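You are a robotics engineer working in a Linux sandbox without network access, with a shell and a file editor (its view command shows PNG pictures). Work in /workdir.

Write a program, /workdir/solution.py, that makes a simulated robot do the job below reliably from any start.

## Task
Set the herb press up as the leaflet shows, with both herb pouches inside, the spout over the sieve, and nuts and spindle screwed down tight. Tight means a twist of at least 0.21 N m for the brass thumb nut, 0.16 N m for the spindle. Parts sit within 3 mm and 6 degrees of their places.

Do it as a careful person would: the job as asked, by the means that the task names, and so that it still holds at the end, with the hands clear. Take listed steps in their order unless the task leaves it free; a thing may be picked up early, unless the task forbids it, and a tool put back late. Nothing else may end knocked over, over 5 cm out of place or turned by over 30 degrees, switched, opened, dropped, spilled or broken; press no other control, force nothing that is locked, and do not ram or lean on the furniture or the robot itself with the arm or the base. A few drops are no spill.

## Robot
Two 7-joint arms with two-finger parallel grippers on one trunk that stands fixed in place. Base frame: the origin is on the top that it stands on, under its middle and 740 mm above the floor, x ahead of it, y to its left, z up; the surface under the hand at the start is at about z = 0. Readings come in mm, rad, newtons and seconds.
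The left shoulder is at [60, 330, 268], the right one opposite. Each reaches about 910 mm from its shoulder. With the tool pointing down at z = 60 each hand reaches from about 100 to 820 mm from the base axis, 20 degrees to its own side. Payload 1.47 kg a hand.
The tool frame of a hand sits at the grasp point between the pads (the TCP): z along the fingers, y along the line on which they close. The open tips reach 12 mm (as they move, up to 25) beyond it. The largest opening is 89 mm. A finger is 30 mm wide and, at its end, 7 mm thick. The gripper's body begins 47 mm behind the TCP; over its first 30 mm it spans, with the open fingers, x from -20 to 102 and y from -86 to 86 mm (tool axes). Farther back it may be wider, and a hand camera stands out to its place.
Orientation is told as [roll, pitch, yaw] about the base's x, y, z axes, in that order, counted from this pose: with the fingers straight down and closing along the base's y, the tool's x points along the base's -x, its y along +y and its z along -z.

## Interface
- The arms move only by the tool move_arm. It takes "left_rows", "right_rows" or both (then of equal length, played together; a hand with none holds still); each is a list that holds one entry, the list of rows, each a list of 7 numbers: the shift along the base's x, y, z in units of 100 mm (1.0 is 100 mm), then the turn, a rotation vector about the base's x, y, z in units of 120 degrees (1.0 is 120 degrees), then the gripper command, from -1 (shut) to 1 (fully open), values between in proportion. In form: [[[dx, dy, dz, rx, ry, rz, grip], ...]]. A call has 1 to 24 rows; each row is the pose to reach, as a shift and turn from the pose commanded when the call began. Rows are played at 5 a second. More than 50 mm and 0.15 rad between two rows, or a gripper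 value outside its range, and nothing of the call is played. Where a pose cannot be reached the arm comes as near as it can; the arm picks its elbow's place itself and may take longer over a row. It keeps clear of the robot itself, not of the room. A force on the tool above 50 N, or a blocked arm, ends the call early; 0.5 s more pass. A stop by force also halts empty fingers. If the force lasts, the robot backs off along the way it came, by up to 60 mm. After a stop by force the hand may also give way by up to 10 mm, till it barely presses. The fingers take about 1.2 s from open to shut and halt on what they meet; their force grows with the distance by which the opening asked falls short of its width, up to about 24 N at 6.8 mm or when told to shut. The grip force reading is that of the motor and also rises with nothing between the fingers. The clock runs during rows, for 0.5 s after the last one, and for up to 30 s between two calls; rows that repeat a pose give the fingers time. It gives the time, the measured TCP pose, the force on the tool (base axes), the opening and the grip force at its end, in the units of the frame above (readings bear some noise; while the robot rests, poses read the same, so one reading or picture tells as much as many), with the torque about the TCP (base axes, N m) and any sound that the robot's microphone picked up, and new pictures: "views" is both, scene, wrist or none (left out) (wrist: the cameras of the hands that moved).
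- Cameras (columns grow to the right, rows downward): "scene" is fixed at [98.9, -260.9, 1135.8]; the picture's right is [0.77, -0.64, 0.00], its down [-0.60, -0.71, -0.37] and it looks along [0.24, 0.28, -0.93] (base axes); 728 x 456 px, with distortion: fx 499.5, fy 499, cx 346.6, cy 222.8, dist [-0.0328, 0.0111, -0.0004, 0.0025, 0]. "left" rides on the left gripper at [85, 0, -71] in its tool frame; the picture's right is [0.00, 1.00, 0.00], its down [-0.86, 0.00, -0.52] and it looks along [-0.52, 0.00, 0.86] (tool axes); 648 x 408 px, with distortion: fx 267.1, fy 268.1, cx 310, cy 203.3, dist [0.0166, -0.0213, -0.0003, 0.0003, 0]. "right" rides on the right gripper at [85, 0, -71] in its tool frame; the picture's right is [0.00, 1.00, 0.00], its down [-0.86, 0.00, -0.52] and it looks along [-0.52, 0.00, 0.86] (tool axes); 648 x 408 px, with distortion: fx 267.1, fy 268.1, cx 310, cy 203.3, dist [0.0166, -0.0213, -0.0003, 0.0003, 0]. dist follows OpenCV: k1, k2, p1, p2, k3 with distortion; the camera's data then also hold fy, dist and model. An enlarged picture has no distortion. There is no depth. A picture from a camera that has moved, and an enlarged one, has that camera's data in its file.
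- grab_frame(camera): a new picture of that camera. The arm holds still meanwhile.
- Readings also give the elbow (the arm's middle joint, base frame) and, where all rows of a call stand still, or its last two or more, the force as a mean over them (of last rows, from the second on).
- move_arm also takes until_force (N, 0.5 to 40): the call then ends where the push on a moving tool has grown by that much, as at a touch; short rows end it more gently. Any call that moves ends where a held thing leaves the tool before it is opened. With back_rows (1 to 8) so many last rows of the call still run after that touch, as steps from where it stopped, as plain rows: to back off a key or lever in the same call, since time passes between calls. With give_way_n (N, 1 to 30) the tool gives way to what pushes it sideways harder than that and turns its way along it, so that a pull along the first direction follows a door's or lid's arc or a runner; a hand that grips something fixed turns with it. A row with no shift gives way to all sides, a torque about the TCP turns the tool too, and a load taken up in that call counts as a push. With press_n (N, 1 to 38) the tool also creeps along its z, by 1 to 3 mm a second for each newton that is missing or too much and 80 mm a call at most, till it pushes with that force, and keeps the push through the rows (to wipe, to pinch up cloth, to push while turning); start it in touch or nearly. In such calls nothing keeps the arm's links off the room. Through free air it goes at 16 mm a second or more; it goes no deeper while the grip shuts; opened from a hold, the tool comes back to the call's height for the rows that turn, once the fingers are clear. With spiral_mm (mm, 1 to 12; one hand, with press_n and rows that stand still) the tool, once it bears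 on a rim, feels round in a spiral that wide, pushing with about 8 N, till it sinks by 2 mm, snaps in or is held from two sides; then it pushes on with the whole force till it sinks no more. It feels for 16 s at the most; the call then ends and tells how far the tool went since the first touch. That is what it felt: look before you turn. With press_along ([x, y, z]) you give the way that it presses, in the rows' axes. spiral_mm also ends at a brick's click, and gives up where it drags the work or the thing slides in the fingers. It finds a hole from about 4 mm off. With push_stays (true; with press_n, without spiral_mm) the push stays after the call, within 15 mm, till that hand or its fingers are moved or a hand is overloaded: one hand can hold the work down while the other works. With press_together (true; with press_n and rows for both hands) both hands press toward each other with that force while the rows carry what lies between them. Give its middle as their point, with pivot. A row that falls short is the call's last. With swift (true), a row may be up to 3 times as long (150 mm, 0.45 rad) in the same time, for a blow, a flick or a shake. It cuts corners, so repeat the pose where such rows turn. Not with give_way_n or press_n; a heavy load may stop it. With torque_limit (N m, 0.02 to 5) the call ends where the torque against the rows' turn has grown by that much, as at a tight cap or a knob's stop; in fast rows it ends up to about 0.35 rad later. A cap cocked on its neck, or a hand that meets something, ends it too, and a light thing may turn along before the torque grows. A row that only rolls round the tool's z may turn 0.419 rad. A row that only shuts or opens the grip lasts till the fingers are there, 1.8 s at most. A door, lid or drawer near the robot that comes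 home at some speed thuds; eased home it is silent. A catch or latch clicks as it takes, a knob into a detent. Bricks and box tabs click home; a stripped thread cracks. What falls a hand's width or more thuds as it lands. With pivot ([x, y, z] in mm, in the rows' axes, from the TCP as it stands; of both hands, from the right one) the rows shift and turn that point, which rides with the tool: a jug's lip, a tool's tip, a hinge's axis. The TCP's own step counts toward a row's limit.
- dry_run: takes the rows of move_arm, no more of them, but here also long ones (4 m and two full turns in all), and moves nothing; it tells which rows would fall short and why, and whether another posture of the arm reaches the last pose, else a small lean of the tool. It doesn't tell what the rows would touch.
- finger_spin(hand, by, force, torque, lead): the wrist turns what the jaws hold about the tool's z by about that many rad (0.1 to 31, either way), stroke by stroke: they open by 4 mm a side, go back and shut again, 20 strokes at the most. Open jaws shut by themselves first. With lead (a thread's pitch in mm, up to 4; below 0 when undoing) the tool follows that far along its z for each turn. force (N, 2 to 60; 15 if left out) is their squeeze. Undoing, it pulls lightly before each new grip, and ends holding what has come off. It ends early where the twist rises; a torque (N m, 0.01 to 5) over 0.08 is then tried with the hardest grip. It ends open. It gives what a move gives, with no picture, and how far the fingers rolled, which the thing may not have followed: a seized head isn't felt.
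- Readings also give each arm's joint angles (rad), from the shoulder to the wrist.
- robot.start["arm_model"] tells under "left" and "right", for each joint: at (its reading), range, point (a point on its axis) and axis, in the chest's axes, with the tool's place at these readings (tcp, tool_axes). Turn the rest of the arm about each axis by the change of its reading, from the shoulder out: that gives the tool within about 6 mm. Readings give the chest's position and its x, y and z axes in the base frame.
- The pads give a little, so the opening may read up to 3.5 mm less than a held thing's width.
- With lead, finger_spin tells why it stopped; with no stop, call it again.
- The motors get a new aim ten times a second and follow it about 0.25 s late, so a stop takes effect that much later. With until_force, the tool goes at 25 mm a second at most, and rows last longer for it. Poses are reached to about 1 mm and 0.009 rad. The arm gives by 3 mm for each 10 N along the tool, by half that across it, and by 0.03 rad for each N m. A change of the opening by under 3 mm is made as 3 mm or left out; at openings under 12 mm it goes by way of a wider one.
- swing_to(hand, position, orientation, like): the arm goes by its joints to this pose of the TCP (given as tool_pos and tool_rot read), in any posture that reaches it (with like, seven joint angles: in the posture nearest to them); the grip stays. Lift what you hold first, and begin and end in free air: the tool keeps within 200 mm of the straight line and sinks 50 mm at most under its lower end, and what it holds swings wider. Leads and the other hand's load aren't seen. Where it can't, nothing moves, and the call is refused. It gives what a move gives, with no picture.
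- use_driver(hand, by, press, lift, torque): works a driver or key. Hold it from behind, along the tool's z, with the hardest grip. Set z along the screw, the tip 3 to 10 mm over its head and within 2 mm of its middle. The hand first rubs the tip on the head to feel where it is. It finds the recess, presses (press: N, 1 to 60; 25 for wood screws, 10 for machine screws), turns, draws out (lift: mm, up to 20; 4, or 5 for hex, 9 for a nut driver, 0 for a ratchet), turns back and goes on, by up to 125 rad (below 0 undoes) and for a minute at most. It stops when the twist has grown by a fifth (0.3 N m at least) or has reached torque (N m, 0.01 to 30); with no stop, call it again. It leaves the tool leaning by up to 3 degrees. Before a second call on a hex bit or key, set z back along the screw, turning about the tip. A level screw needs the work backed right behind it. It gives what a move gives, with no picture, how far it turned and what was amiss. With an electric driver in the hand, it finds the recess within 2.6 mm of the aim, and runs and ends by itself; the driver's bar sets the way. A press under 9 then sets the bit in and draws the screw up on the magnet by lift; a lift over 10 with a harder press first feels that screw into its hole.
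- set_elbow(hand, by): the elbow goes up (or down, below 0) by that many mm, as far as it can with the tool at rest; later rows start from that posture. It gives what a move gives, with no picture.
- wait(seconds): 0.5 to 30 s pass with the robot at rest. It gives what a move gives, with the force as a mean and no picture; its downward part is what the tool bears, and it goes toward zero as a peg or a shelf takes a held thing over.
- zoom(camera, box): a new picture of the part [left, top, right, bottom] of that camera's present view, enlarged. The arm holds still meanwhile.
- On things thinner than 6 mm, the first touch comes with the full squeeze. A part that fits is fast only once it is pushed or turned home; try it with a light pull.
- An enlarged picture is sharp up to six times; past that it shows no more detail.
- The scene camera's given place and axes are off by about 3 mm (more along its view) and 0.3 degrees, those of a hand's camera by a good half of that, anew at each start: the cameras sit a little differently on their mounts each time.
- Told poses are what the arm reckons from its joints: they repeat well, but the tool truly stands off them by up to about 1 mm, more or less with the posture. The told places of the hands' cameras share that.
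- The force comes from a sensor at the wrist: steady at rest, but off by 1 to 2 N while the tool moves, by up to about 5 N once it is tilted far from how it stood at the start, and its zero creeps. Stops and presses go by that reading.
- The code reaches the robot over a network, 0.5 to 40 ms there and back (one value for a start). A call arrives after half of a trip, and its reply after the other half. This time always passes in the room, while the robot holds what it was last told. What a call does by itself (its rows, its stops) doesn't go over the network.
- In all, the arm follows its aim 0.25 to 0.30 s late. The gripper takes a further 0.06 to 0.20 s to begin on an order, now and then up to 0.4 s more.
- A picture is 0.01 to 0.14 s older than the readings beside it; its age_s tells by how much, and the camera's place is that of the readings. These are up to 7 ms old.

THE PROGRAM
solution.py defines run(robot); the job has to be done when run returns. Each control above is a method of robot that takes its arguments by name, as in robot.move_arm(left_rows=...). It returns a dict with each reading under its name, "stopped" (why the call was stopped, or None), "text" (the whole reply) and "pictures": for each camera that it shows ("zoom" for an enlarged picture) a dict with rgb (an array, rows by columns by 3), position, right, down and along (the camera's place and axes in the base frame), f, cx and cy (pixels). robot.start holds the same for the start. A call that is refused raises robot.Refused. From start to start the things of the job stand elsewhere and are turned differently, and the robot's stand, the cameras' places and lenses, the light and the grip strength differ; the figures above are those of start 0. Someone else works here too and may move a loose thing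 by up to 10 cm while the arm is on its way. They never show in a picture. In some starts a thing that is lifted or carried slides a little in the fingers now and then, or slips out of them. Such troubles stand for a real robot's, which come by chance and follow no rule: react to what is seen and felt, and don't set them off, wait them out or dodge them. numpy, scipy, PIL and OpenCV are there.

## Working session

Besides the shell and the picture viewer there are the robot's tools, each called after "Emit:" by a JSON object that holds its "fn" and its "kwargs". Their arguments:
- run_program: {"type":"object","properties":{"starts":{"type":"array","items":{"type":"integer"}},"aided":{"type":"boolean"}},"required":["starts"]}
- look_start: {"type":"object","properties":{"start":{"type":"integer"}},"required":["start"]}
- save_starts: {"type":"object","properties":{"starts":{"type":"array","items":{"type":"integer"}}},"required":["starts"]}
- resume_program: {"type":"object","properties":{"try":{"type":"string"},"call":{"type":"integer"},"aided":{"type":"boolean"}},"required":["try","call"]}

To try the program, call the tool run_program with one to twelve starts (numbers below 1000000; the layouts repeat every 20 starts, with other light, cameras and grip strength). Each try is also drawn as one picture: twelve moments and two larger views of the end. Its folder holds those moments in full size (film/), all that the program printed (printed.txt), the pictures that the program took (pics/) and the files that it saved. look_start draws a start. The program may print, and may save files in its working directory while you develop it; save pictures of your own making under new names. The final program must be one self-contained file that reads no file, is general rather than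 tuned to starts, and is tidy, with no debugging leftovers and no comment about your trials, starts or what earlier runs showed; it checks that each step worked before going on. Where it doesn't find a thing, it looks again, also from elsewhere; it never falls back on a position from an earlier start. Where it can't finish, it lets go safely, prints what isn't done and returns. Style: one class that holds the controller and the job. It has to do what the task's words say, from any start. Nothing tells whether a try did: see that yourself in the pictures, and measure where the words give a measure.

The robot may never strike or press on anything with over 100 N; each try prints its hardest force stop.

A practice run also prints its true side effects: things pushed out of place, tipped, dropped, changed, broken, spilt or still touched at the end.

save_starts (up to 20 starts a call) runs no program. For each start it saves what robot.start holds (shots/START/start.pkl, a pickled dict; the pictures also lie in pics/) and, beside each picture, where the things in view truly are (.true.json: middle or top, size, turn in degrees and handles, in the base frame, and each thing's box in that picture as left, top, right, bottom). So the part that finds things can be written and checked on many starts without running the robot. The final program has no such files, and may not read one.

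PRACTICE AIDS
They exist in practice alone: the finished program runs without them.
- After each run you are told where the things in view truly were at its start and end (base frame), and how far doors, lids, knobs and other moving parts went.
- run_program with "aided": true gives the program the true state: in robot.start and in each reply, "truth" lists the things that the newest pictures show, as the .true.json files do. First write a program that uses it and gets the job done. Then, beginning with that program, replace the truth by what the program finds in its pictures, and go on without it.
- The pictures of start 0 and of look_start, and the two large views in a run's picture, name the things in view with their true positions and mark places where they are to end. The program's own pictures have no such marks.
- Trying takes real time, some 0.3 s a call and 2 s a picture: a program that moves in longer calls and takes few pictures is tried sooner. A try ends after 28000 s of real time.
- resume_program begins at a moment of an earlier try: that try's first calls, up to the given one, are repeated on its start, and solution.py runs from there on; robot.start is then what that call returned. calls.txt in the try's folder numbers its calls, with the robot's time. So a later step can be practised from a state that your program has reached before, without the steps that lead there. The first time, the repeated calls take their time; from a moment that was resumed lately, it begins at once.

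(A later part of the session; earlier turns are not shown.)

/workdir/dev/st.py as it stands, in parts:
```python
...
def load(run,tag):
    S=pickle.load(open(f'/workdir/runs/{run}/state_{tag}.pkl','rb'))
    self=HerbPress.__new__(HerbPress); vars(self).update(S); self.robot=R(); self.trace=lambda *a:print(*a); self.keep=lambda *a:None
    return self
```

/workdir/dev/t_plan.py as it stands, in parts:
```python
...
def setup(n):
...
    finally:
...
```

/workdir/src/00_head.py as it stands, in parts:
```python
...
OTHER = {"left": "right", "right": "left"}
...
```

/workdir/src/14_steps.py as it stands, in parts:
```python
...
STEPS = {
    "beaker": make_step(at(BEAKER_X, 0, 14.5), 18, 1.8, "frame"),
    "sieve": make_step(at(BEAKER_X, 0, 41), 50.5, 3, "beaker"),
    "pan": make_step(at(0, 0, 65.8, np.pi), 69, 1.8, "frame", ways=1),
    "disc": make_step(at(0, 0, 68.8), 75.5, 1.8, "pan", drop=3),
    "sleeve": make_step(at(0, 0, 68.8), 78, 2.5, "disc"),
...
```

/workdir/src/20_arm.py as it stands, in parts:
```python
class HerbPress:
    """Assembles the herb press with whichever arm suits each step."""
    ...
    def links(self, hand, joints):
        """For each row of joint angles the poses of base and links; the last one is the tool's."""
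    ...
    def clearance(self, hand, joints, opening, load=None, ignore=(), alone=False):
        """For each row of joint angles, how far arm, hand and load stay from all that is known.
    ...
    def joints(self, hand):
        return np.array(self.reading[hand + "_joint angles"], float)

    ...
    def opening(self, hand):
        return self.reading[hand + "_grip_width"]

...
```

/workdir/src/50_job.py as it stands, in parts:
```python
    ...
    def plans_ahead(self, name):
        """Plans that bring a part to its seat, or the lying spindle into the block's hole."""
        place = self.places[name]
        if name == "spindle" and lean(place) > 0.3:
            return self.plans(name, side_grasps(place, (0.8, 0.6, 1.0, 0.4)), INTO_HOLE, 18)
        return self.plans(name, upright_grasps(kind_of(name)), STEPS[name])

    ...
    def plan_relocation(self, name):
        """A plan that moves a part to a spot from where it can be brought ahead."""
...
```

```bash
    HerbPress(robot).run()
EOF
cat > dev/t_plan.py <<'EOF'
# offline: is there a plan for every part in every layout?
import sys,pickle,time; sys.path.insert(0,'/workdir'); sys.path.insert(0,'/workdir/dev')
from solution import *
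from data import truth
class R: pass
def setup(n):
    r=R(); r.start=pickle.load(open(f'/workdir/shots/{n}/start.pkl','rb')); self=HerbPress(r); cnt={}
    self.trace=lambda *a:None
    for t in truth(n):
        k=t['kind']; c=t['c']; name=k
        if k in('pouch','nut'): cnt[k]=cnt.get(k,0)+1; name=f'{k} {cnt[k]}'
        if k=='spindle':
            if t['tilt']<20: P=at(c[0],c[1],4)
            else:
                a=SPY(t); P=at(c[0]-35*np.cos(a),c[1]-35*np.sin(a),0,a)@lying(np.pi/2,22.5)
        elif k=='crossbar': P=at(c[0],c[1],0,t['yaw']+np.pi/2)
        elif k=='leaflet': P=at(c[0]-96,c[1],0,t['yaw']+np.pi/2)
        else: P=at(c[0],c[1],30 if k=='nut' else 0,t['yaw'])
        self.note(name,P)
    F=self.places['frame']; self.solids['room']=placed(F,ROOM); self.note('block',F@at(89.5,-290,0))
    # a robot that only swings
    def call(name,**a):
        assert name=='swing_to'; h=a['hand']; self.reading=dict(self.reading); self.reading[h+'_joint angles']=a['like']; self.reading[h+'_tool_pos']=a['position']; self.reading[h+'_tool_rot']=a['orientation']; self.swings+=1
        return {'stopped':None}
    self.call=call; self.swings=0
    return self
SPY=lambda t:t['yaw']+np.pi/2
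def walk(self,name,take,put):
    h=take.hand; self.go(h,np.vstack([take.joints,put.joints])); self.reading=dict(self.reading); self.reading[h+'_grip_width']=take.grasp.width
    self.forget(name); self.load[h]=placed(np.linalg.inv(take.grasp.tool),SHAPES[kind_of(name)].solids)
    try: self.travel(h,put.joints[0])
    finally:
        self.load[h]=None; self.note(name,self.places.get(put.step.base,np.eye(4))@put.seat)
        self.reading[h+'_grip_width']=take.grasp.width+11
        j=self.solve(h,shifted(put.route[-1],(min(put.step.depth,15)+45)*UP)[None],put.joints[-1:])[0][0]; self.reading[h+'_joint angles']=j
if __name__=='__main__':
  for n in map(int,sys.argv[1:]):
    self=setup(n); out=[]; t0=time.time()
    for name in STEPS:
        if name not in self.places: out.append(name+' ?'); continue
        for _ in range(4):
            plans=self.plans_ahead(name); was=self.last_seen[name][:2].round()
            plan = plans[0] if plans and plans[0][0].gap > 8 else self.plan_relocation(name) or next(iter(plans), None)
            if not plan: out.append(f'{name} NONE {was}'); break
            t,p=plan; txt=f'{t.hand[0]}{t.gap:.0f}/{p.gap:.0f}'
            if p.step.base is None: out.append(f'[MOVE {name} {was} {txt} tilt {np.pi-lean(t.route[0]):.2f} w{t.grasp.width:.0f}+{t.spare} to {p.seat[:2,3].round()}]')
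            elif p.step is INTO_HOLE: out.append(f'STAND {txt} {np.pi-lean(t.route[0]):.1f}')
            elif t.gap<15: out.append(f'{name} {txt}')
            try: walk(self,name,t,p)
            except RuntimeError as e: out.append(f'!!{name}: {e}'); self.note(name,self.places.get(p.step.base,np.eye(4))@p.seat)
            if p.step is STEPS[name]: break
        self.note(name,self.places['frame']@STEPS[name].seat); self.in_press.append(name)
    print(n,round(time.time()-t0),'s',self.swings,'swings',' '.join(out),flush=True)
EOF
cat > dev/t_job.py <<'EOF'
def probe(self,hand,name):
    """turn in small steps and read the twist"""
    self.set_opening(hand,0); self.call('wait',seconds=0.5); out=[(self.opening(hand),self.reading[hand+'_moment'][2])]; z0=self.reading[hand+'_moment'][2]
    for k in range(8):
        self.play(hand,[((0,0,0),(0,0,-0.012))]*3); out.append(round(self.reading[hand+'_moment'][2],3))
        if abs(self.reading[hand+'_moment'][2])>0.32: break
    self.trace('   probe',out,self.force(hand))
HerbPress.probe=probe
_install=HerbPress.install
def install(self,name):
    save_state(self,name); return _install(self,name)
HerbPress.install=install
_tighten=HerbPress.tighten
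def tighten(self,name):
    save_state(self,'tighten '+name); return _tighten(self,name)
HerbPress.tighten=tighten
def run(robot):
    self=HerbPress(robot)
    try: self.run()
    except Exception as e: print(traceback.format_exc()[-500:])
    dump('kept',KEPT); print('real',round(time.time()-T0))
EOF
./build.sh t_job && (python dev/t_plan.py 0 1 2 3 4 5 6 7 8 9 > /tmp/p1.txt 2>&1 & python dev/t_plan.py 10 11 12 13 14 15 16 17 18 19 > /tmp/p2.txt 2>&1; wait); cat /tmp/p1.txt /tmp/p2.txt
```

```text
0 23 s 107 swings [MOVE beaker [112. 159.] l44/33 tilt 0.50 w44+16 to [230. 110.]] [MOVE sieve [225. 249.] l38/38 tilt 0.50 w47+16 to [230. 130.]] [MOVE plunger [  89. -164.] r47/35 tilt 0.50 w22+16 to [250. 130.]] [MOVE spindle [471. -46.] r21/33 tilt 0.30 w11+16 to [314. 226.]] STAND l20/27 0.6
1 21 s 109 swings [MOVE beaker [159. 146.] l46/35 tilt 0.30 w44+16 to [430. 200.]] !!beaker: the right arm finds no clear way [MOVE plunger [ 155. -201.] r38/39 tilt 0.50 w22+16 to [510.  60.]] [MOVE spindle [ 276. -116.] l26/59 tilt 0.00 w50+16 to [589. 180.]] STAND l38/36 0.4
2 11 s 92 swings [MOVE disc [119. 213.] l28/31 tilt 0.50 w49+16 to [370. 230.]] [MOVE spindle [ 464. -476.] r20/53 tilt 0.00 w50+16 to [529. 150.]] STAND r36/23 0.8
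10 23 s 113 swings [MOVE sieve [123. 201.] l38/38 tilt 0.50 w47+16 to [430. 295.]] [MOVE disc [275. 359.] l49/45 tilt 0.30 w49+16 to [270. 215.]] [MOVE plunger [ 207. -234.] r37/37 tilt 0.50 w22+16 to [ 310. -205.]] [MOVE crossbar [142.  21.] l3/31 tilt 0.50 w28+16 to [350. 195.]] [MOVE spindle [ 264. -354.] r53/48 tilt 0.30 w50+16 to [ 326. -261.]] STAND r36/37 0.8
11 22 s 82 swings [MOVE sieve [115.  -1.] l14/38 tilt 0.50 w47+16 to [410. 205.]] [MOVE disc [234. 235.] l30/47 tilt 0.30 w49+16 to [370.  85.]] pouch 1 l14/34 [MOVE plunger [ 129. -216.] r28/48 tilt 0.50 w22+16 to [470. -75.]] !!plunger: the right arm has no room where it is to go [MOVE crossbar [ 232. -315.] r27/41 tilt 0.50 w28+16 to [290. 105.]] !!crossbar: the right arm has no room where it is to go !!crossbar: the right arm has no room where it is to go !!nut 1: the right arm finds no clear way !!nut 2: the right arm finds no clear way STAND r10/31 0.6 !!spindle: the right arm has no room where it is to go
12 10 s 85 swings beaker l11/13 [MOVE disc [123. 148.] r20/44 tilt 0.30 w49+16 to [270. 150.]] !!pouch 1: the right arm has no room where it is to go nut 2 r13/17
13 20 s 100 swings [MOVE sieve [ 77. 153.] l26/32 tilt 0.30 w47+16 to [ 230. -120.]] !!sieve: the left arm finds no clear way [MOVE disc [186. 443.] l31/31 tilt 0.50 w49+16 to [370. 240.]] [MOVE plunger [165. 165.] l19/42 tilt 0.30 w22+16 to [310. 240.]] STAND l19/36 0.6
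14 5 s 75 swings beaker r8/13 STAND r13/37 0.8
15 20 s 52 swings !!beaker: the right arm has no room where it is to go !!pan: the right arm has no room where it is to go [MOVE disc [248. 286.] l42/42 tilt 0.30 w49+16 to [510. 245.]] [MOVE plunger [ 172. -178.] r40/61 tilt 0.30 w22+16 to [410. 145.]] !!plunger: the right arm has no room where it is to go [MOVE crossbar [ 233. -422.] r34/41 tilt 0.50 w28+16 to [330.  85.]] !!crossbar: the right arm has no room where it is to go !!crossbar: the left arm has no room where it is to go nut 1 r12/17 !!nut 1: the right arm finds no clear way !!nut 2: the right arm finds no clear way [MOVE spindle [ 382. -267.] l24/32 tilt 0.00 w11+16 to [454. -91.]] !!spindle: the left arm has no room where it is to go STAND r18/27 0.6 !!spindle: the right arm has no room where it is to go !!spindle: the right arm finds no clear way
16 9 s 73 swings [MOVE sieve [201. 214.] l36/26 tilt 0.50 w47+16 to [310. 150.]] plunger l15/34 spindle NONE [ 475. -408.]
17 12 s 37 swings [MOVE sieve [117. 209.] l3/29 tilt 0.50 w47+16 to [430. 245.]] !!sieve: the left arm finds no clear way !!sieve: the right arm has no room where it is to go !!pan: the right arm has no room where it is to go [MOVE plunger [ 177. -414.] r39/48 tilt 0.50 w22+16 to [510. -95.]] !!plunger: the right arm has no room where it is to go !!plunger: the left arm has no room where it is to go !!crossbar: the right arm finds no clear way !!nut 1: the right arm finds no clear way !!nut 2: the right arm finds no clear way STAND r9/7 0.4 !!spindle: the right arm finds no clear way !!spindle: the right arm finds no clear way
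18 9 s 86 swings [MOVE disc [117. -14.] r18/28 tilt 0.50 w49+16 to [290. 230.]] nut 1 r14/17 STAND r12/30 0.8
19 30 s 44 swings sieve r13/18 !!sieve: the right arm has no room where it is to go pouch 2 ? [MOVE plunger [ 186. -323.] r34/37 tilt 0.50 w22+16 to [290. 105.]] !!plunger: the right arm has no room where it is to go !!plunger: the right arm has no room where it is to go [MOVE crossbar [ 351. -390.] r11/47 tilt 0.15 w28+16 to [510. -35.]] !!crossbar: the right arm finds no clear way !!crossbar: the left arm has no room where it is to go !!nut 1: the right arm finds no clear way !!nut 2: the right arm finds no clear way [MOVE spindle [ 396. -436.] r6/59 tilt 0.00 w50+16 to [589.  65.]] !!spindle: the right arm finds no clear way STAND l32/25 0.8 !!spindle: the left arm has no room where it is to go !!spindle: the right arm finds no clear way
```

```bash
cd /workdir && cat > dev/an13.py <<'EOF'
exec(open('/workdir/dev/t_plan.py').read().split("if __name__")[0])
def why(self,hand,q):
    o=self.opening(hand); L=self.load[hand]; allg=self.clearance(hand,q[None],o,L)[0]; S=self.solids; r={}
    self.solids={}; r['robot']=self.clearance(hand,q[None],o,L)[0]; r['alone']=self.clearance(hand,q[None],o,L,alone=True)[0]
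    for k in S:
        self.solids={k:S[k]}; g=self.clearance(hand,q[None],o,L,alone=True)[0]
        if g<min(r['alone'],20): r[k]=g
    self.solids=S; return {k:round(v) for k,v in r.items()}
fw=HerbPress.find_way
def find_way(self,hand,goal):
    try: return fw(self,hand,goal)
    except RuntimeError as e:
        print('   ',e,'\n      from',self.joints(hand),self.links(hand,self.joints(hand)[None])[0,8,:3,3].round(),why(self,hand,self.joints(hand)),'\n      to',goal,self.links(hand,goal[None])[0,8,:3,3].round(),why(self,hand,goal),'other',self.joints(OTHER[hand]),self.links(OTHER[hand],self.joints(OTHER[hand])[None])[0,8,:3,3].round()); raise
HerbPress.find_way=find_way
for n in map(int,sys.argv[1:]):
    self=setup(n); print(n)
    try:
      for name in STEPS:
        for _ in range(4):
            plans=self.plans_ahead(name)
            t,p = plans[0] if plans and plans[0][0].gap > 8 else self.plan_relocation(name) or next(iter(plans), None)
            walk(self,name,t,p)
            if p.step is STEPS[name]: break
        self.in_press.append(name)
    except RuntimeError as e: print('  ',name,e)
EOF
python dev/an13.py 15 19 12 11 1 13 17 2>&1 | cut -c1-220; cat /tmp/p1.txt | tail -n +4 | cut -c1-300
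```

```text
15
    the right arm has no room where it is to go 
      from [ 1.03 -0.36 -0.35  1.98 -0.12  1.51 -2.44] [ 373. -121.  368.] {'robot': 136, 'alone': 194} 
      to [ 0.9   0.28  0.    2.01  0.    0.85 -2.29] [380.  74. 120.] {'robot': -33, 'alone': 108} other [ 0.45 -0.35 -0.09  2.16 -0.03  1.33 -2.77] [416. 202. 308.]
   beaker the right arm has no room where it is to go
19
    the right arm has no room where it is to go 
      from [-1.6  -0.45  0.    1.92 -0.    1.67 -2.41] [  50. -660.  420.] {'robot': 86, 'alone': 194} 
      to [ 1.23  0.48  0.    1.74 -0.    0.93 -2.52] [253. 215. 114.] {'robot': -110, 'alone': 21} other [ 1.13  0.22  0.    2.15  0.    0.77 -2.01] [ 267. -110.  103.]
   sieve the right arm has no room where it is to go
12
    the right arm has no room where it is to go 
      from [ 0.68 -0.07 -0.    2.26 -0.    0.95  2.77] [396. -60. 182.] {'robot': 163, 'alone': 163} 
      to [1.12 0.83 0.   1.16 0.   1.15 2.67] [353. 275. 110.] {'robot': -4, 'alone': 85} other [-0.2  -0.45  0.    1.91  0.    1.67 -2.15] [383. 396. 420.]
   pouch 1 the right arm has no room where it is to go
11
    the right arm has no room where it is to go 
      from [-1.8  -0.45  0.    1.92  0.    1.67 -2.63] [ -15. -651.  420.] {'robot': 86, 'alone': 194} 
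      to [ 2.1  -0.96 -0.9   2.84 -0.56  1.62  0.41] [ 130. -212.  128.] {'robot': -58, 'alone': 48} other [ 1.08  0.12 -0.    1.96  0.    1.06  0.03] [ 296. -110.  208.]
   plunger the right arm has no room where it is to go
1
    the right arm finds no clear way 
      from [ 0.96  0.71  0.    1.34 -0.    1.09 -2.35] [430. 200. 120.] {'robot': 80, 'alone': 80} 
      to [ 0.61  0.1   0.45  2.4  -0.07  0.65 -2.03] [267.  40.  82.] {'robot': 42, 'alone': 42, 'frame': 5} other [-0.4  -0.75  0.    2.38  0.    1.52  1.41] [299. 431. 330.]
   beaker the right arm finds no clear way
13
    the left arm finds no clear way 
      from [ 1.02 -0.9  -0.7   2.24 -0.53  1.66 -2.65] [363. 362. 330.] {'robot': 181, 'alone': 181, 'room': -16} 
      to [ 2.42 -0.99 -0.9   2.87 -0.66  1.44 -2.71] [ 77. 155. 117.] {'robot': 44, 'alone': 44} other [-1.8  -0.45  0.    1.92  0.    1.67 -2.08] [ -15. -651.  420.]
   sieve the left arm finds no clear way
17
    the left arm finds no clear way 
      from [ 1.13  0.22  0.    2.15  0.    0.77 -2.01] [ 267. -110.  103.] {'robot': 82, 'alone': 82} 
      to [ 0.21 -0.85  0.45  2.99  0.53  1.48  0.23] [120. 209. 118.] {'robot': 7, 'alone': 7, 'room': 4} other [ 0.   -0.45  0.    1.91 -0.    1.67 -2.42] [ 390. -330.  420.]
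   sieve the left arm finds no clear way
```

```bash
cd /workdir; ls; ls src dev runs | head -150; wc -l src/*.py dev/*.py
```

```text
build.sh
dev
pics
runs
shots
solution.py
src
start0
dev:
a.png
an1.py
an10.py
an11.py
an12.py
an13.py
an2.py
an3.py
an4.py
an5.py
an6.py
an7.py
an8.py
an9.py
b.png
base0.py
c.png
d.png
data.py
ev_survey.py
fake.py
geo.py
geo1.py
geo2.py
geo3.py
geo4.py
geo5.py
geo6.py
geo7.py
geo8.py
lay.py
ml.pkl
mont.py
mr.pkl
ovl.py
refine.py
room.py
sc0.png
sc12.png
sc16.png
sc4.png
sc8.png
show.py
st.py
t_job.py
t_nudge.py
t_plan.py
t_survey.py
tail_common.py
tri.py
vz.py

runs:
002_start5
003_start5
004_start19
005_start1
006_start0
006_start11
006_start12
006_start16
006_start3
006_start8
007_start0
007_start1
007_start11
007_start12
007_start16
007_start17
007_start2
007_start3
007_start4
007_start6
007_start8
007_start9
008_start0
009_start0
009_start1
009_start12
009_start6
010_start12
010_start14
010_start4
010_start6

src:
00_head.py
10_vision.py
12_shapes.py
14_steps.py
20_arm.py
30_survey.py
40_sight.py
50_job.py
   135 src/00_head.py
   220 src/10_vision.py
   159 src/12_shapes.py
    77 src/14_steps.py
   297 src/20_arm.py
   146 src/30_survey.py
   101 src/40_sight.py
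   328 src/50_job.py
    13 dev/an1.py
    12 dev/an10.py
     9 dev/an11.py
    10 dev/an12.py
    25 dev/an13.py
     8 dev/an2.py
    22 dev/an3.py
    12 dev/an4.py
    15 dev/an5.py
    19 dev/an6.py
    11 dev/an7.py
    22 dev/an8.py
     8 dev/an9.py
    15 dev/base0.py
    19 dev/data.py
    32 dev/ev_survey.py
    22 dev/fake.py
    52 dev/geo.py
     9 dev/geo1.py
    44 dev/geo2.py
    14 dev/geo3.py
    17 dev/geo4.py
    21 dev/geo5.py
    18 dev/geo6.py
    25 dev/geo7.py
     7 dev/geo8.py
    11 dev/lay.py
    15 dev/mont.py
    38 dev/ovl.py
    54 dev/refine.py
    12 dev/room.py
    10 dev/show.py
     8 dev/st.py
    21 dev/t_job.py
    21 dev/t_nudge.py
    53 dev/t_plan.py
    27 dev/t_survey.py
    23 dev/tail_common.py
    20 dev/tri.py
    28 dev/vz.py
  2285 total
```

```bash
cd /workdir; cat src/00_head.py src/14_steps.py
```

```text
import functools
import itertools
from types import SimpleNamespace as Rec

import cv2
import numpy as np
from scipy import ndimage
from scipy.spatial.transform import Rotation

HANDS = ("left", "right")
OTHER = {"left": "right", "right": "left"}
UP = np.array([0.0, 0.0, 1.0])
DOWNWARD = np.diag([-1.0, 1.0, -1.0])       # tool axes at roll = pitch = yaw = 0
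FULL_OPENING = 89.0

# Balls that cover the right arm with all joints at zero: link, x, y, z from the shoulder, radius.
# The left arm is its mirror image.
ARM_BALLS = np.array([
    (0, 0, 0, -230, 62), (0, 0, 0, -160, 52), (1, 0, 0, -80, 52), (1, 0, 15, 0, 60),
    (2, 0, 85, 0, 60), (2, 0, 85, 60, 54), (2, 0, 55, 125, 58), (2, 0, 0, 150, 54), (2, 0, 0, 195, 50),
    (3, 25, 0, 245, 52), (3, 52, 5, 293, 60), (4, 52, -85, 293, 56), (4, 25, -85, 345, 50),
    (4, -10, -50, 400, 56), (4, -25, 0, 420, 52), (4, -25, 0, 470, 47), (5, -25, -15, 520, 48),
    (5, -25, -55, 575, 44), (5, -25, -60, 635, 46), (6, -25, 0, 635, 50), (6, -101, 0, 625, 50),
    (6, -101, 0, 690, 42)], float)
HAND_BALLS = np.array([(0, 0, -90, 90), (0, 0, -20, 70), (85, 0, -85, 40)], float)
PARKED_BALLS = np.array([(0, 0, -230, 62), (0, 0, -160, 52), (0, 0, -80, 52), (0, 0, 0, 135), (0, 0, 110, 125)], float)
ARM_MARGIN = 14.0
SWIVELS = (0.0, 0.45, -0.45, 0.9, -0.9)
TRAVEL_FLOOR = 50.0                         # swings pass over loose parts, wherever these may have been put


def require(condition, complaint):
    if not condition:
        raise RuntimeError(complaint)


def turn(vector):
    """Rotation matrix of a rotation vector."""
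    return Rotation.from_rotvec(vector).as_matrix()


def yawed(angle):
    return turn(UP * angle)


def turn_between(first, second):
    """Rotation vector that takes the first axes to the second."""
    return Rotation.from_matrix(second @ np.swapaxes(first, -1, -2)).as_rotvec()


def pose(axes, origin):
    matrix = np.eye(4)
    matrix[:3, :3], matrix[:3, 3] = axes, origin
    return matrix


def heading(matrix):
    return np.arctan2(matrix[1, 0], matrix[0, 0])


def lean(matrix):
    """Angle between the z axis and the vertical."""
    return np.arccos(np.clip(matrix[2, 2], -1, 1))


def shifted(matrix, shift):
    return pose(matrix[:3, :3], matrix[:3, 3] + shift)


def apply(matrix, points):
    return np.asarray(points, float) @ matrix[:3, :3].T + matrix[:3, 3]


def box(xs, ys, zs, frame=np.eye(4)):
    spans = np.array([xs, ys, zs], float)
    return Rec(round=False, bore=0, frame=frame @ pose(np.eye(3), spans.mean(1)), half=np.ptp(spans, axis=1) / 2)


def cylinder(radius, zs, x=0, y=0, bore=0, frame=np.eye(4)):
    solid = box((x - radius, x + radius), (y - radius, y + radius), zs, frame)
    solid.round, solid.bore = True, bore
    return solid


def placed(matrix, solids):
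    return [Rec(**{**vars(solid), "frame": matrix @ solid.frame}) for solid in solids]


def distance_to(solid, points):
    """Signed distance of points from a box or cylinder."""
    local = np.abs((points - solid.frame[:3, 3]) @ solid.frame[:3, :3])
    x, y, z = local[..., 0], local[..., 1], local[..., 2] - solid.half[2]
    if solid.round:
        radius = np.hypot(x, y)
        x = np.maximum(radius - solid.half[0], solid.bore - radius if solid.bore else -np.inf)
        return np.hypot(np.maximum(x, 0), np.maximum(z, 0)) + np.minimum(np.maximum(x, z), 0)
    x, y = x - solid.half[0], y - solid.half[1]
    outside = np.sqrt(np.maximum(x, 0) ** 2 + np.maximum(y, 0) ** 2 + np.maximum(z, 0) ** 2)
    return outside + np.minimum(np.maximum(np.maximum(x, y), z), 0)


def surface_points(solid, step):
    """Points on the edges and faces of a solid, about step apart."""
    ticks = [np.linspace(-h, h, int(np.ceil(2 * h / step)) + 1) for h in solid.half]
    if solid.round:
        angles = np.linspace(0, 2 * np.pi, max(8, 3 * len(ticks[0])), endpoint=False)
        points = np.array([(solid.half[0] * np.cos(a), solid.half[0] * np.sin(a), z)
                           for a in angles for z in ticks[2]])
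    else:
        points = np.array(list(itertools.product(*ticks)))
        points = points[np.isclose(np.abs(points), solid.half).any(1)]
    return apply(solid.frame, points)


def tip_reach(opening):
    """How far the finger tips stand beyond the TCP: they swing on 55 mm links."""
    return np.sqrt(55.0 ** 2 - (opening / 2 - 9) ** 2) - 30.0


def hand_solids(opening):
    """The hand in tool axes; the two finger ends come first."""
    inner, tip = opening / 2, tip_reach(opening)
    layers = [(15, inner, inner + 7, tip - 12, tip), (15, inner, inner + 14, tip - 45, tip - 12),
              (19, inner / 2, inner + 26, -60, tip - 45), (10, 40, inner / 2 + 64, -88, -42)]
    fingers = [box((-x, x), (side * y0, side * y1), (z0, z1)) for x, y0, y1, z0, z1 in layers for side in (1, -1)]
    return fingers + [box((-21, 21), (-54, 54), (-78, -47)), box((-32, 32), (-52, 52), (-150, -78)),
                      cylinder(42, (-180, -120)), box((-62, -30), (-19, 19), (-126, -90)),
                      box((74, 114), (-17, 17), (-104, -62)), box((30, 80), (-8, 8), (-140, -90))]


@functools.cache
def hand_points(opening):
    return [surface_points(solid, 11 if i < 4 else 24) for i, solid in enumerate(hand_solids(opening))]




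def at(x, y, z, yaw=0.0):
    return pose(yawed(yaw), (x, y, z))


def twists(count):
    return [at(0, 0, 0, 2 * np.pi * k / count) for k in range(count)]


# How parts are held: the width between the fingers, how far over the part's foot their tips stay, by how much
# they open to let go, and in how many ways round its axis the part is the same to them.
HOLDS = {kind: Rec(width=width, tip=tip, release=release, twists=twists(count))
         for kind, (width, tip, release, count) in {
             "beaker": (44, 17, 11, 18), "sieve": (46.8, 10.5, 11, 18), "pan": (5, 10, 11, 1),
             "disc": (49, 4, 4.5, 18), "sleeve": (58, 38, 11, 18), "pouch": (46.2, 9, 11, 18),
             "plunger": (22, 19, 11, 18), "crossbar": (28, 2.5, 11, 2), "nut": (29.4, 4.5, 11, 18),
             "spindle": (46, 71, 14, 6)}.items()}


def upright_grasps(kind, tilts=(0.0,)):
    """Grasps on a part that stands upright, with the tool leaning by the tilts about the closing line."""
    hold, grasps = HOLDS[kind], []
    if kind == "pan":
        spots = [at(0, 0, 0, a) @ at(0, side, 0) for a in np.arange(0, 6.2, np.pi / 8) for side in (44, -44)]
        spots = [spot for spot in spots if spot[0, 3] < 30]
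    else:
        spots = [at(0, 0, 0, np.pi / 2 if kind == "crossbar" else 0)]
    for spot, tilt in itertools.product(spots, tilts):
        corner = 0 if kind == "pan" else np.clip(45 * tilt, -9, 9)     # leaning fingers grip near their lower corner
        edge = pose(turn([0, tilt, 0]), (hold.tip + (15 - abs(corner)) * abs(np.sin(tilt))) * UP)
        tool = spot @ edge @ pose(DOWNWARD, (-corner, 0, tip_reach(hold.width)))
        grasps.append(Rec(tool=tool, width=hold.width, cost=6 * abs(tilt)))
    return grasps


def side_grasps(place, tilts, on_knob=True):
    """Grasps on the lying spindle's knob or shank, with the fingers pointing by the tilts toward its tip."""
    along, width, depth = (79, 50, 10) if on_knob else (49, 11, 8)
    toward = yawed(np.arctan2(*-place[1::-1, 2]))
    return [Rec(tool=np.linalg.inv(place) @ pose(toward @ turn([0, -tilt, 0]) @ yawed(side) @ DOWNWARD,
                                                 apply(place, along * UP)) @ raised(depth - tip_reach(width)),
                width=width, cost=1.0 * rank) for rank, tilt in enumerate(tilts) for side in (0, np.pi)]


def make_step(seat, mouth, slack, support, ways=18, drop=0.0, aside=0.0, base="frame", thread=None):
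    """Where a part goes, from the base, in so many ways round its axis.

    Its foot meets the support at the height of the mouth. It is let go drop over its seat, or up to slack higher.
    While its seat is sighted it waits aside by so much.
    """
    return Rec(seat=seat, seats=[seat @ twist for twist in twists(ways)], depth=mouth - seat[2, 3] - drop,
               slack=slack, support=support, drop=drop, aside=aside, base=base, thread=thread)


# A thread's pitch, the twist to tighten it with, and by how much the part may then stand off its seat.
NUT_THREAD = Rec(pitch=1.25, torque=0.30, leeway=2.0)
SPINDLE_THREAD = Rec(pitch=4.0, torque=0.26, leeway=16.0)

HOVER = 24.0
STEPS = {
    "beaker": make_step(at(BEAKER_X, 0, 14.5), 18, 1.8, "frame"),
    "sieve": make_step(at(BEAKER_X, 0, 41), 50.5, 3, "beaker"),
    "pan": make_step(at(0, 0, 65.8, np.pi), 69, 1.8, "frame", ways=1),
    "disc": make_step(at(0, 0, 68.8), 75.5, 1.8, "pan", drop=3),
    "sleeve": make_step(at(0, 0, 68.8), 78, 2.5, "disc"),
    "pouch 1": make_step(at(0, 0, 77.8), 130.8, 2, "sleeve", drop=46.5),
    "pouch 2": make_step(at(0, 0, 97.8), 130.8, 2, "sleeve", drop=26.5),
    "plunger": make_step(at(0, 0, 117.8), 130.8, 5, "sleeve"),
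    "crossbar": make_step(at(0, 0, 165), 190, 2.5, "frame", ways=2, aside=45),
    "nut 1": make_step(at(0, -POST_Y, 181), 190, 3, "frame", drop=7, thread=NUT_THREAD),
    "nut 2": make_step(at(0, POST_Y, 181), 190, 3, "frame", drop=7, thread=NUT_THREAD),
    "spindle": make_step(at(0, 0, 150), 181, 5, "crossbar", drop=27, thread=SPINDLE_THREAD),
}
INTO_HOLE = make_step(at(0, 0, 4), 30, 8, "block", base="block")
```

```bash
cd /workdir; cat src/20_arm.py
```

```text
class HerbPress:
    """Assembles the herb press with whichever arm suits each step."""

    def __init__(self, robot):
        self.robot = robot
        self.reading = robot.start
        self.chains = {hand: self.zero_chain(hand) for hand in HANDS}
        self.grip = {hand: 1.0 for hand in HANDS}
        self.mount = {hand: np.eye(4) for hand in HANDS}
        self.load = {hand: None for hand in HANDS}
        self.aim = {hand: self.tool(hand) for hand in HANDS}
        self.lens = {hand: Rec(seat=np.linalg.inv(self.tool(hand)) @ camera_pose(picture), focal=picture["f"],
                               centre=np.array([picture["cx"], picture["cy"]]),
                               size=np.array(picture["rgb"].shape[1::-1]))
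                     for hand, picture in robot.start["pictures"].items() if hand in HANDS}
        self.places = {}
        self.last_seen = {}
        self.in_press = []
        self.held = None
        self.solids = {"mast": [cylinder(48, (0, 90), x=-5), box((-110, 78), (-26, 26), (70, 125)),
                                cylinder(24, (0, 640), frame=pose(turn([0, -0.253, 0]), [-6, 0, 110])),
                                box((-210, -50), (-90, 90), (690, 900))]}
        self.rng = np.random.default_rng(0)

    # ------------------------------------------------------------------ arm model

    def zero_chain(self, hand):
        """The arm's joint axes, tool and covering balls with all joints at zero."""
        model = self.robot.start["arm_model"][hand]
        points = np.array(model["point"], float) + self.robot.start["chest position"]
        axes = np.array(model["axis"], float)
        axes /= np.linalg.norm(axes, axis=1, keepdims=True)
        tool = pose(Rotation.from_matrix(np.array(model["tool_axes"]).T).as_matrix(),
                    np.add(model["tcp"], self.robot.start["chest position"]))
        for i, angle in enumerate(model["at"]):
            back = turn(-angle * axes[i])
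            undo = pose(back, points[i] - back @ points[i])
            points[i:], axes[i:], tool = apply(undo, points[i:]), axes[i:] @ back.T, undo @ tool
        mirror = [1, -1 if hand == "left" else 1, 1]
        return Rec(points=points, axes=axes, tool=tool, limits=np.array(model["range"], float),
                   balls=points[0] + ARM_BALLS[:, 1:4] * mirror)

    def links(self, hand, joints):
        """For each row of joint angles the poses of base and links; the last one is the tool's."""
        chain = self.chains[hand]
        poses = np.tile(np.eye(4), (len(joints), 9, 1, 1))
        for i in range(7):
            step = np.tile(np.eye(4), (len(joints), 1, 1))
            step[:, :3, :3] = turn(joints[:, i:i + 1] * chain.axes[i])
            step[:, :3, 3] = chain.points[i] - step[:, :3, :3] @ chain.points[i]
            poses[:, i + 1] = poses[:, i] @ step
        poses[:, 8] = poses[:, 7] @ chain.tool
        return poses

    def solve(self, hand, targets, seeds, keep_swivel=True):
        """Joint angles for tool poses, and which of them are reached well inside the joints' ranges."""
        chain, joints = self.chains[hand], np.array(seeds, float)
        for _ in range(30):
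            poses = self.links(hand, joints)
            error = np.hstack([(targets[:, :3, 3] - poses[:, 8, :3, 3]) / 300,
                               turn_between(poses[:, 8, :3, :3], targets[:, :3, :3])])
            reached = np.abs(error).max(1) < 3e-4
            if reached.all():
                break
            axes = np.einsum("nkij,kj->nki", poses[:, :7, :3, :3], chain.axes)
            points = np.einsum("nkij,kj->nki", poses[:, :7, :3, :3], chain.points) + poses[:, :7, :3, 3]
            rates = np.concatenate([np.cross(axes, poses[:, 8:, :3, 3] - points) / 300, axes], 2)
            if keep_swivel:
                rates[:, 2] = 0
            normal = np.swapaxes(rates, 1, 2) @ rates + 1e-3 * np.eye(6)
            step = (rates @ np.linalg.solve(normal, error[..., None]))[..., 0]
            joints += step / np.maximum(1, np.abs(step).max(1, keepdims=True) / 0.5)
        joints = (joints + np.pi) % (2 * np.pi) - np.pi
        inside = ((joints > chain.limits[:, 0] + 0.07) & (joints < chain.limits[:, 1] - 0.07)).all(1)
        return joints, reached & inside & (joints[:, 3] > 0.62)

    def postures(self, hand, targets, swivels):
        """Elbow-up postures for each tool pose and each angle of the upper arm's roll joint."""
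        chain = self.chains[hand]
        targets = np.repeat(targets, len(swivels), 0)
        wrist = targets[:, :3, 3] - 247 * targets[:, :3, 2] - chain.points[0]
        bearing = np.arctan2(wrist[:, 1], wrist[:, 0])
        heading = np.arctan2(-targets[:, 0, 1], targets[:, 1, 1])
        seeds = np.tile([0, -0.2, 0, 2.0, 0, 1.3, 0], (len(targets), 1))
        seeds[:, 2] = np.tile(swivels, len(targets) // len(swivels))
        seeds[:, 0] = bearing * chain.axes[0, 2] - seeds[:, 2]
        seeds[:, 6] = (bearing - heading) * chain.axes[0, 2] - np.pi
        return self.solve(hand, targets, seeds)

    def ball_centres(self, hand, poses):
        links = poses[:, ARM_BALLS[:, 0].astype(int)]
        return np.einsum("nkij,kj->nki", links[..., :3, :3], self.chains[hand].balls) + links[..., :3, 3]

    def outline(self, hand, joints):
        """Centres and radii of balls that cover arm and hand, for each row of joint angles."""
        poses = self.links(hand, joints)
        centres = HAND_BALLS[:, :3] @ np.swapaxes(poses[:, 8, :3, :3], 1, 2) + poses[:, 8:, :3, 3]
        return (np.concatenate([self.ball_centres(hand, poses), centres], 1),
                np.concatenate([ARM_BALLS[:, 4], HAND_BALLS[:, 3]]))

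    def cloud(self, tools, opening, load):
        """Points all over hand and load for each tool pose; those of the finger ends come first."""
        local = np.vstack(hand_points(round(opening)) + [surface_points(solid, 14) for solid in load or []])
        return local @ np.swapaxes(tools[:, :3, :3], 1, 2) + tools[:, None, :3, 3]

    def clearance(self, hand, joints, opening, load=None, ignore=(), alone=False):
        """For each row of joint angles, how far arm, hand and load stay from all that is known.

        With alone, only the other arm's column and shoulder count, for the rest of it can make way.
        """
        poses = self.links(hand, joints)
        balls, radii = self.ball_centres(hand, poses), ARM_BALLS[:, 4] + ARM_MARGIN
        points = self.cloud(poses[:, 8], opening, load)
        first = sum(map(len, hand_points(round(opening))[:4])) if "bench" in ignore else 0
        least = np.minimum((balls[:, 4:, 2] - radii[4:]).min(1), points[:, first:, 2].min(1))
        for name, solids in self.solids.items():
            for solid in solids if name not in ignore else []:
                least = np.minimum(least, (distance_to(solid, balls[:, 4:]) - radii[4:]).min(1))
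                near = distance_to(solid, poses[:, 8, :3, 3]) < 230
                least[near] = np.minimum(least[near], distance_to(solid, points[near]).min(1))
        sparse = points[:, ::4]
        own = np.linalg.norm(sparse[:, :, None] - balls[:, None, :9], axis=3) - radii[:9]
        wrist = np.linalg.norm(balls[:, 17:, None] - balls[:, None, :7], axis=3) - radii[17:, None] - ARM_BALLS[:7, 4]
        if alone:
            centres, sizes = self.chains[OTHER[hand]].points[0] + PARKED_BALLS[:, :3], PARKED_BALLS[:, 3]
        else:
            (centres,), sizes = self.outline(OTHER[hand], self.joints(OTHER[hand])[None])
        arms = np.linalg.norm(balls[:, :, None] - centres, axis=3) - radii[:, None] - sizes - ARM_MARGIN
        hands = np.linalg.norm(sparse[:, :, None] - centres, axis=3) - sizes - ARM_MARGIN
        return np.min([least] + [gaps.min((1, 2)) for gaps in (own, wrist, arms, hands)], axis=0)

    def rate(self, hand, routes, opening, load=None, ignore=(), alone=False):
        """The best posture for each route (a row of tool poses): its joints all along, its clearance and its cost."""
        routes, count = np.array(routes), len(SWIVELS)
        joints, valid = self.postures(hand, routes[:, 0], SWIVELS)
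        index, track = np.nonzero(valid)[0] // count, joints[valid][:, None]
        for step in range(1, routes.shape[1]):
            if len(index):
                joints, valid = self.solve(hand, routes[index, step], track[:, -1], keep_swivel=False)
                index, track = index[valid], np.concatenate([track, joints[:, None]], 1)[valid]
        if not len(index):
            return []
        gaps = self.clearance(hand, track.reshape(-1, 7), opening, load, ignore, alone).reshape(len(index), -1)
        costs = (np.maximum(0, 1 - gaps / 22) ** 2).max(1) * 12 + (np.maximum(0, 1 - gaps / 45) ** 2).mean(1) * 2
        costs += 0.3 * np.abs(track[:, 0, 2]) + 0.12 * np.abs(track[:, 0] - self.joints(hand)).sum(1)
        spare = np.minimum(track - self.chains[hand].limits[:, 0], self.chains[hand].limits[:, 1] - track)
        costs += 4 * np.maximum(0, 1 - spare / 0.25).max((1, 2))
        costs += self.rng.uniform(0, 0.3, len(costs))
        best = [min(np.nonzero(index == i)[0], key=costs.__getitem__) for i in np.unique(index)]
        options = [Rec(hand=hand, index=index[i], route=routes[index[i]], joints=track[i], gap=gaps[i].min(),
                       cost=costs[i]) for i in best]
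        return sorted((option for option in options if option.gap > 2), key=lambda option: option.cost)

    # ------------------------------------------------------------------ motion

    def call(self, name, **arguments):
        try:
            reply = getattr(self.robot, name)(**arguments)
        except self.robot.Refused as refusal:
            raise RuntimeError(f"{name} was refused: {refusal}") from refusal
        self.trace("  call", name, reply) if reply.get("stopped") else None
        if "t" in reply and "left_tool_pos" in reply:
            self.reading = reply
        return reply

    def joints(self, hand):
        return np.array(self.reading[hand + "_joint angles"], float)

    def tool(self, hand):
        axes = Rotation.from_euler("xyz", self.reading[hand + "_tool_rot"]).as_matrix() @ DOWNWARD
        return pose(axes, self.reading[hand + "_tool_pos"])

    def opening(self, hand):
        return self.reading[hand + "_grip_width"]

    def force(self, hand):
        return np.array(self.reading[hand + "_ft_force"], float)

    def play(self, hand, steps, **options):
        """Play (shift, rotation vector) steps with the present grip. False if something stopped them."""
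        rows = [[*map(float, np.divide(shift, 100)), *map(float, np.divide(spin, 2 * np.pi / 3)), self.grip[hand]]
                for shift, spin in steps]
        stopped = self.call("move_arm", **{hand + "_rows": [rows]}, **options)["stopped"]
        shift, spin = steps[-1]
        aim = pose(turn(spin) @ self.aim[hand][:3, :3], self.aim[hand][:3, 3] + shift)
        astray = np.linalg.norm(aim[:3, 3] - self.tool(hand)[:3, 3]) > 6
        self.aim[hand] = self.tool(hand) if stopped or astray or "press_n" in options else aim
        return not stopped

    def nudge(self, hand, shift, spin=(0, 0, 0), step=25.0, **options):
        """Move the tool along a straight line, step mm a row if the call has rows enough."""
        shift, spin = np.asarray(shift, float), np.asarray(spin, float)
        count = int(np.ceil(np.clip(max(np.linalg.norm(shift) / step, np.linalg.norm(spin) / 0.12), 1, 23)))
        shares = [(k + 1) / count for k in range(count)] + [1.0]
        return self.play(hand, [(shift * share, spin * share) for share in shares], **options)

    def glide(self, hand, target, **options):
        aim = self.aim[hand]
        return self.nudge(hand, target[:3, 3] - aim[:3, 3], turn_between(aim[:3, :3], target[:3, :3]), **options)

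    def set_opening(self, hand, opening):
        self.grip[hand] = float(np.clip(2 * opening / FULL_OPENING - 1, -1, 1))
        self.nudge(hand, (0, 0, 0))

    def find_way(self, hand, goal):
        """Joint-space waypoints to the goal: straight, else over the top, else by a detour."""
        start, opening, load = self.joints(hand), self.opening(hand), self.load[hand]

        def measure(joints):
            """Clearance, height of the lowest point over the travel floor, and where the hand is, seen from above."""
            lowest = self.cloud(self.links(hand, joints)[:, 8], opening, load)[..., 2].min(1)
            return (self.clearance(hand, joints, opening, load), lowest - TRAVEL_FLOOR,
                    self.outline(hand, joints)[0][:, -len(HAND_BALLS):, :2])

        def clear(margin, *stops):
            """Whether the way keeps the margin. Near tight ends it need only widen as the hand moves aside."""
            for first, last in zip(stops, stops[1:]):
                gaps, heights, spots = measure(np.linspace(first, last, int(np.abs(last - first).max() / 0.035) + 2))
                aside = np.linalg.norm(spots[:, None] - end_spots, axis=3).max(2)
                needed = np.maximum(end_gaps + 0.15 * aside, np.minimum(end_gaps + aside, 5)).min(1) - 2
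                if (gaps < np.minimum(needed, margin)).any() or \
                        (heights < np.minimum((end_heights + aside).min(1) - 2, 18)).any():
                    return False
            return True

        end_gaps, end_heights, end_spots = measure(np.array([start, goal]))
        require(end_gaps[1] > 0, f"the {hand} arm has no room where it is to go")
        if clear(18, start, goal):
            return [goal]
        ends, limits = self.links(hand, np.array([start, goal]))[:, 8], self.chains[hand].limits
        for margin, detours in ((18, 0), (18, 40), (10, 0), (6, 120)):
            for height in (140, 190, 240, 290, 350, 420):
                lifted = ends.copy()
                lifted[:, 2, 3] = np.maximum(lifted[:, 2, 3], height)
                (first, last), valid = self.solve(hand, lifted, [start, goal])
                first, last = (first if valid[0] else start), (last if valid[1] else goal)
                if not (clear(margin, start, first) and clear(margin, last, goal)):
                    continue
                if not detours and clear(margin, first, last):
                    return [first, last, goal]
                vias = (first + last) / 2 + self.rng.normal(size=(detours + 1, 7)) * [.4, .4, .4, .4, .2, .3, .6]
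                vias = np.clip(vias, limits[:, 0] + 0.12, limits[:, 1] - 0.12)
                vias = vias[self.clearance(hand, vias, opening, load) > margin]
                for via in sorted(vias, key=lambda q: np.abs(2 * q - first - last).sum())[:detours // 8]:
                    if clear(margin, first, via, last):
                        return [first, via, last, goal]
        raise RuntimeError(f"the {hand} arm finds no clear way")

    def travel(self, hand, goal):
        """Swing to a posture along a checked way."""
        for waypoint in self.find_way(hand, goal):
            start = self.joints(hand)
            change = np.abs(waypoint - start)
            count = int(np.ceil(max(change[:6].max() / 0.7, change[6] / 3.0))) if change.max() > 0.01 else 0
            for k in range(count):
                joints = start + (waypoint - start) * (k + 1) / count
                tool = self.links(hand, joints[None])[0, 8]
                angles = Rotation.from_matrix(tool[:3, :3] @ DOWNWARD).as_euler("xyz")
                stopped = self.call("swing_to", hand=hand, position=tool[:3, 3].tolist(),
                                    orientation=angles.tolist(), like=joints.tolist())["stopped"]
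                self.aim[hand] = self.tool(hand) if stopped else tool
                require(not stopped, f"the {hand} arm was stopped on its way")

    def make_way(self, hand, postures):
        """Park the other arm clear of the hand's way through these postures, unless it is clear already."""
        other, stops = OTHER[hand], np.vstack([self.joints(hand), postures])
        way = np.vstack([np.linspace(start, end, 6) for start, end in zip(stops, stops[1:])])
        centres, radii = self.outline(hand, way)

        def room(joints):
            balls, sizes = self.outline(other, joints)
            gaps = np.linalg.norm(balls[:, None, 4:, None] - centres[:, None], axis=4) - sizes[4:, None] - radii
            return gaps.min((1, 2, 3))

        now = self.joints(other)
        present = room(now[None])[0]
        if present > 70:
            return
        shoulder = self.chains[other].points[0] * [1, 1, 0]
        spots = [pose(yawed(bearing + 2.0) @ DOWNWARD, shoulder + yawed(bearing) @ (reach, 0, height))
                 for bearing in np.linspace(-1.8, 1.8, 19) for reach, height in ((260, 330), (330, 420))]
        joints, valid = self.postures(other, np.array(spots), (0.0,))
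        joints = np.vstack([np.column_stack([joints[valid, :6], np.full(valid.sum(), roll)])
                            for roll in (now[6], -1.2, 1.2)])
        joints = joints[self.clearance(other, joints, self.opening(other)) > 20]
        gaps = room(joints)
        for i in np.argsort(12 * np.abs(joints - now).sum(1) - np.minimum(gaps, 130))[:6]:
            if gaps[i] > present + 10:
                try:
                    return self.travel(other, joints[i])
                except RuntimeError:
                    continue

    def go(self, hand, postures):
        """Clear the way for all the postures and swing to the first."""
        self.make_way(hand, postures)
        self.travel(hand, postures[0])
```

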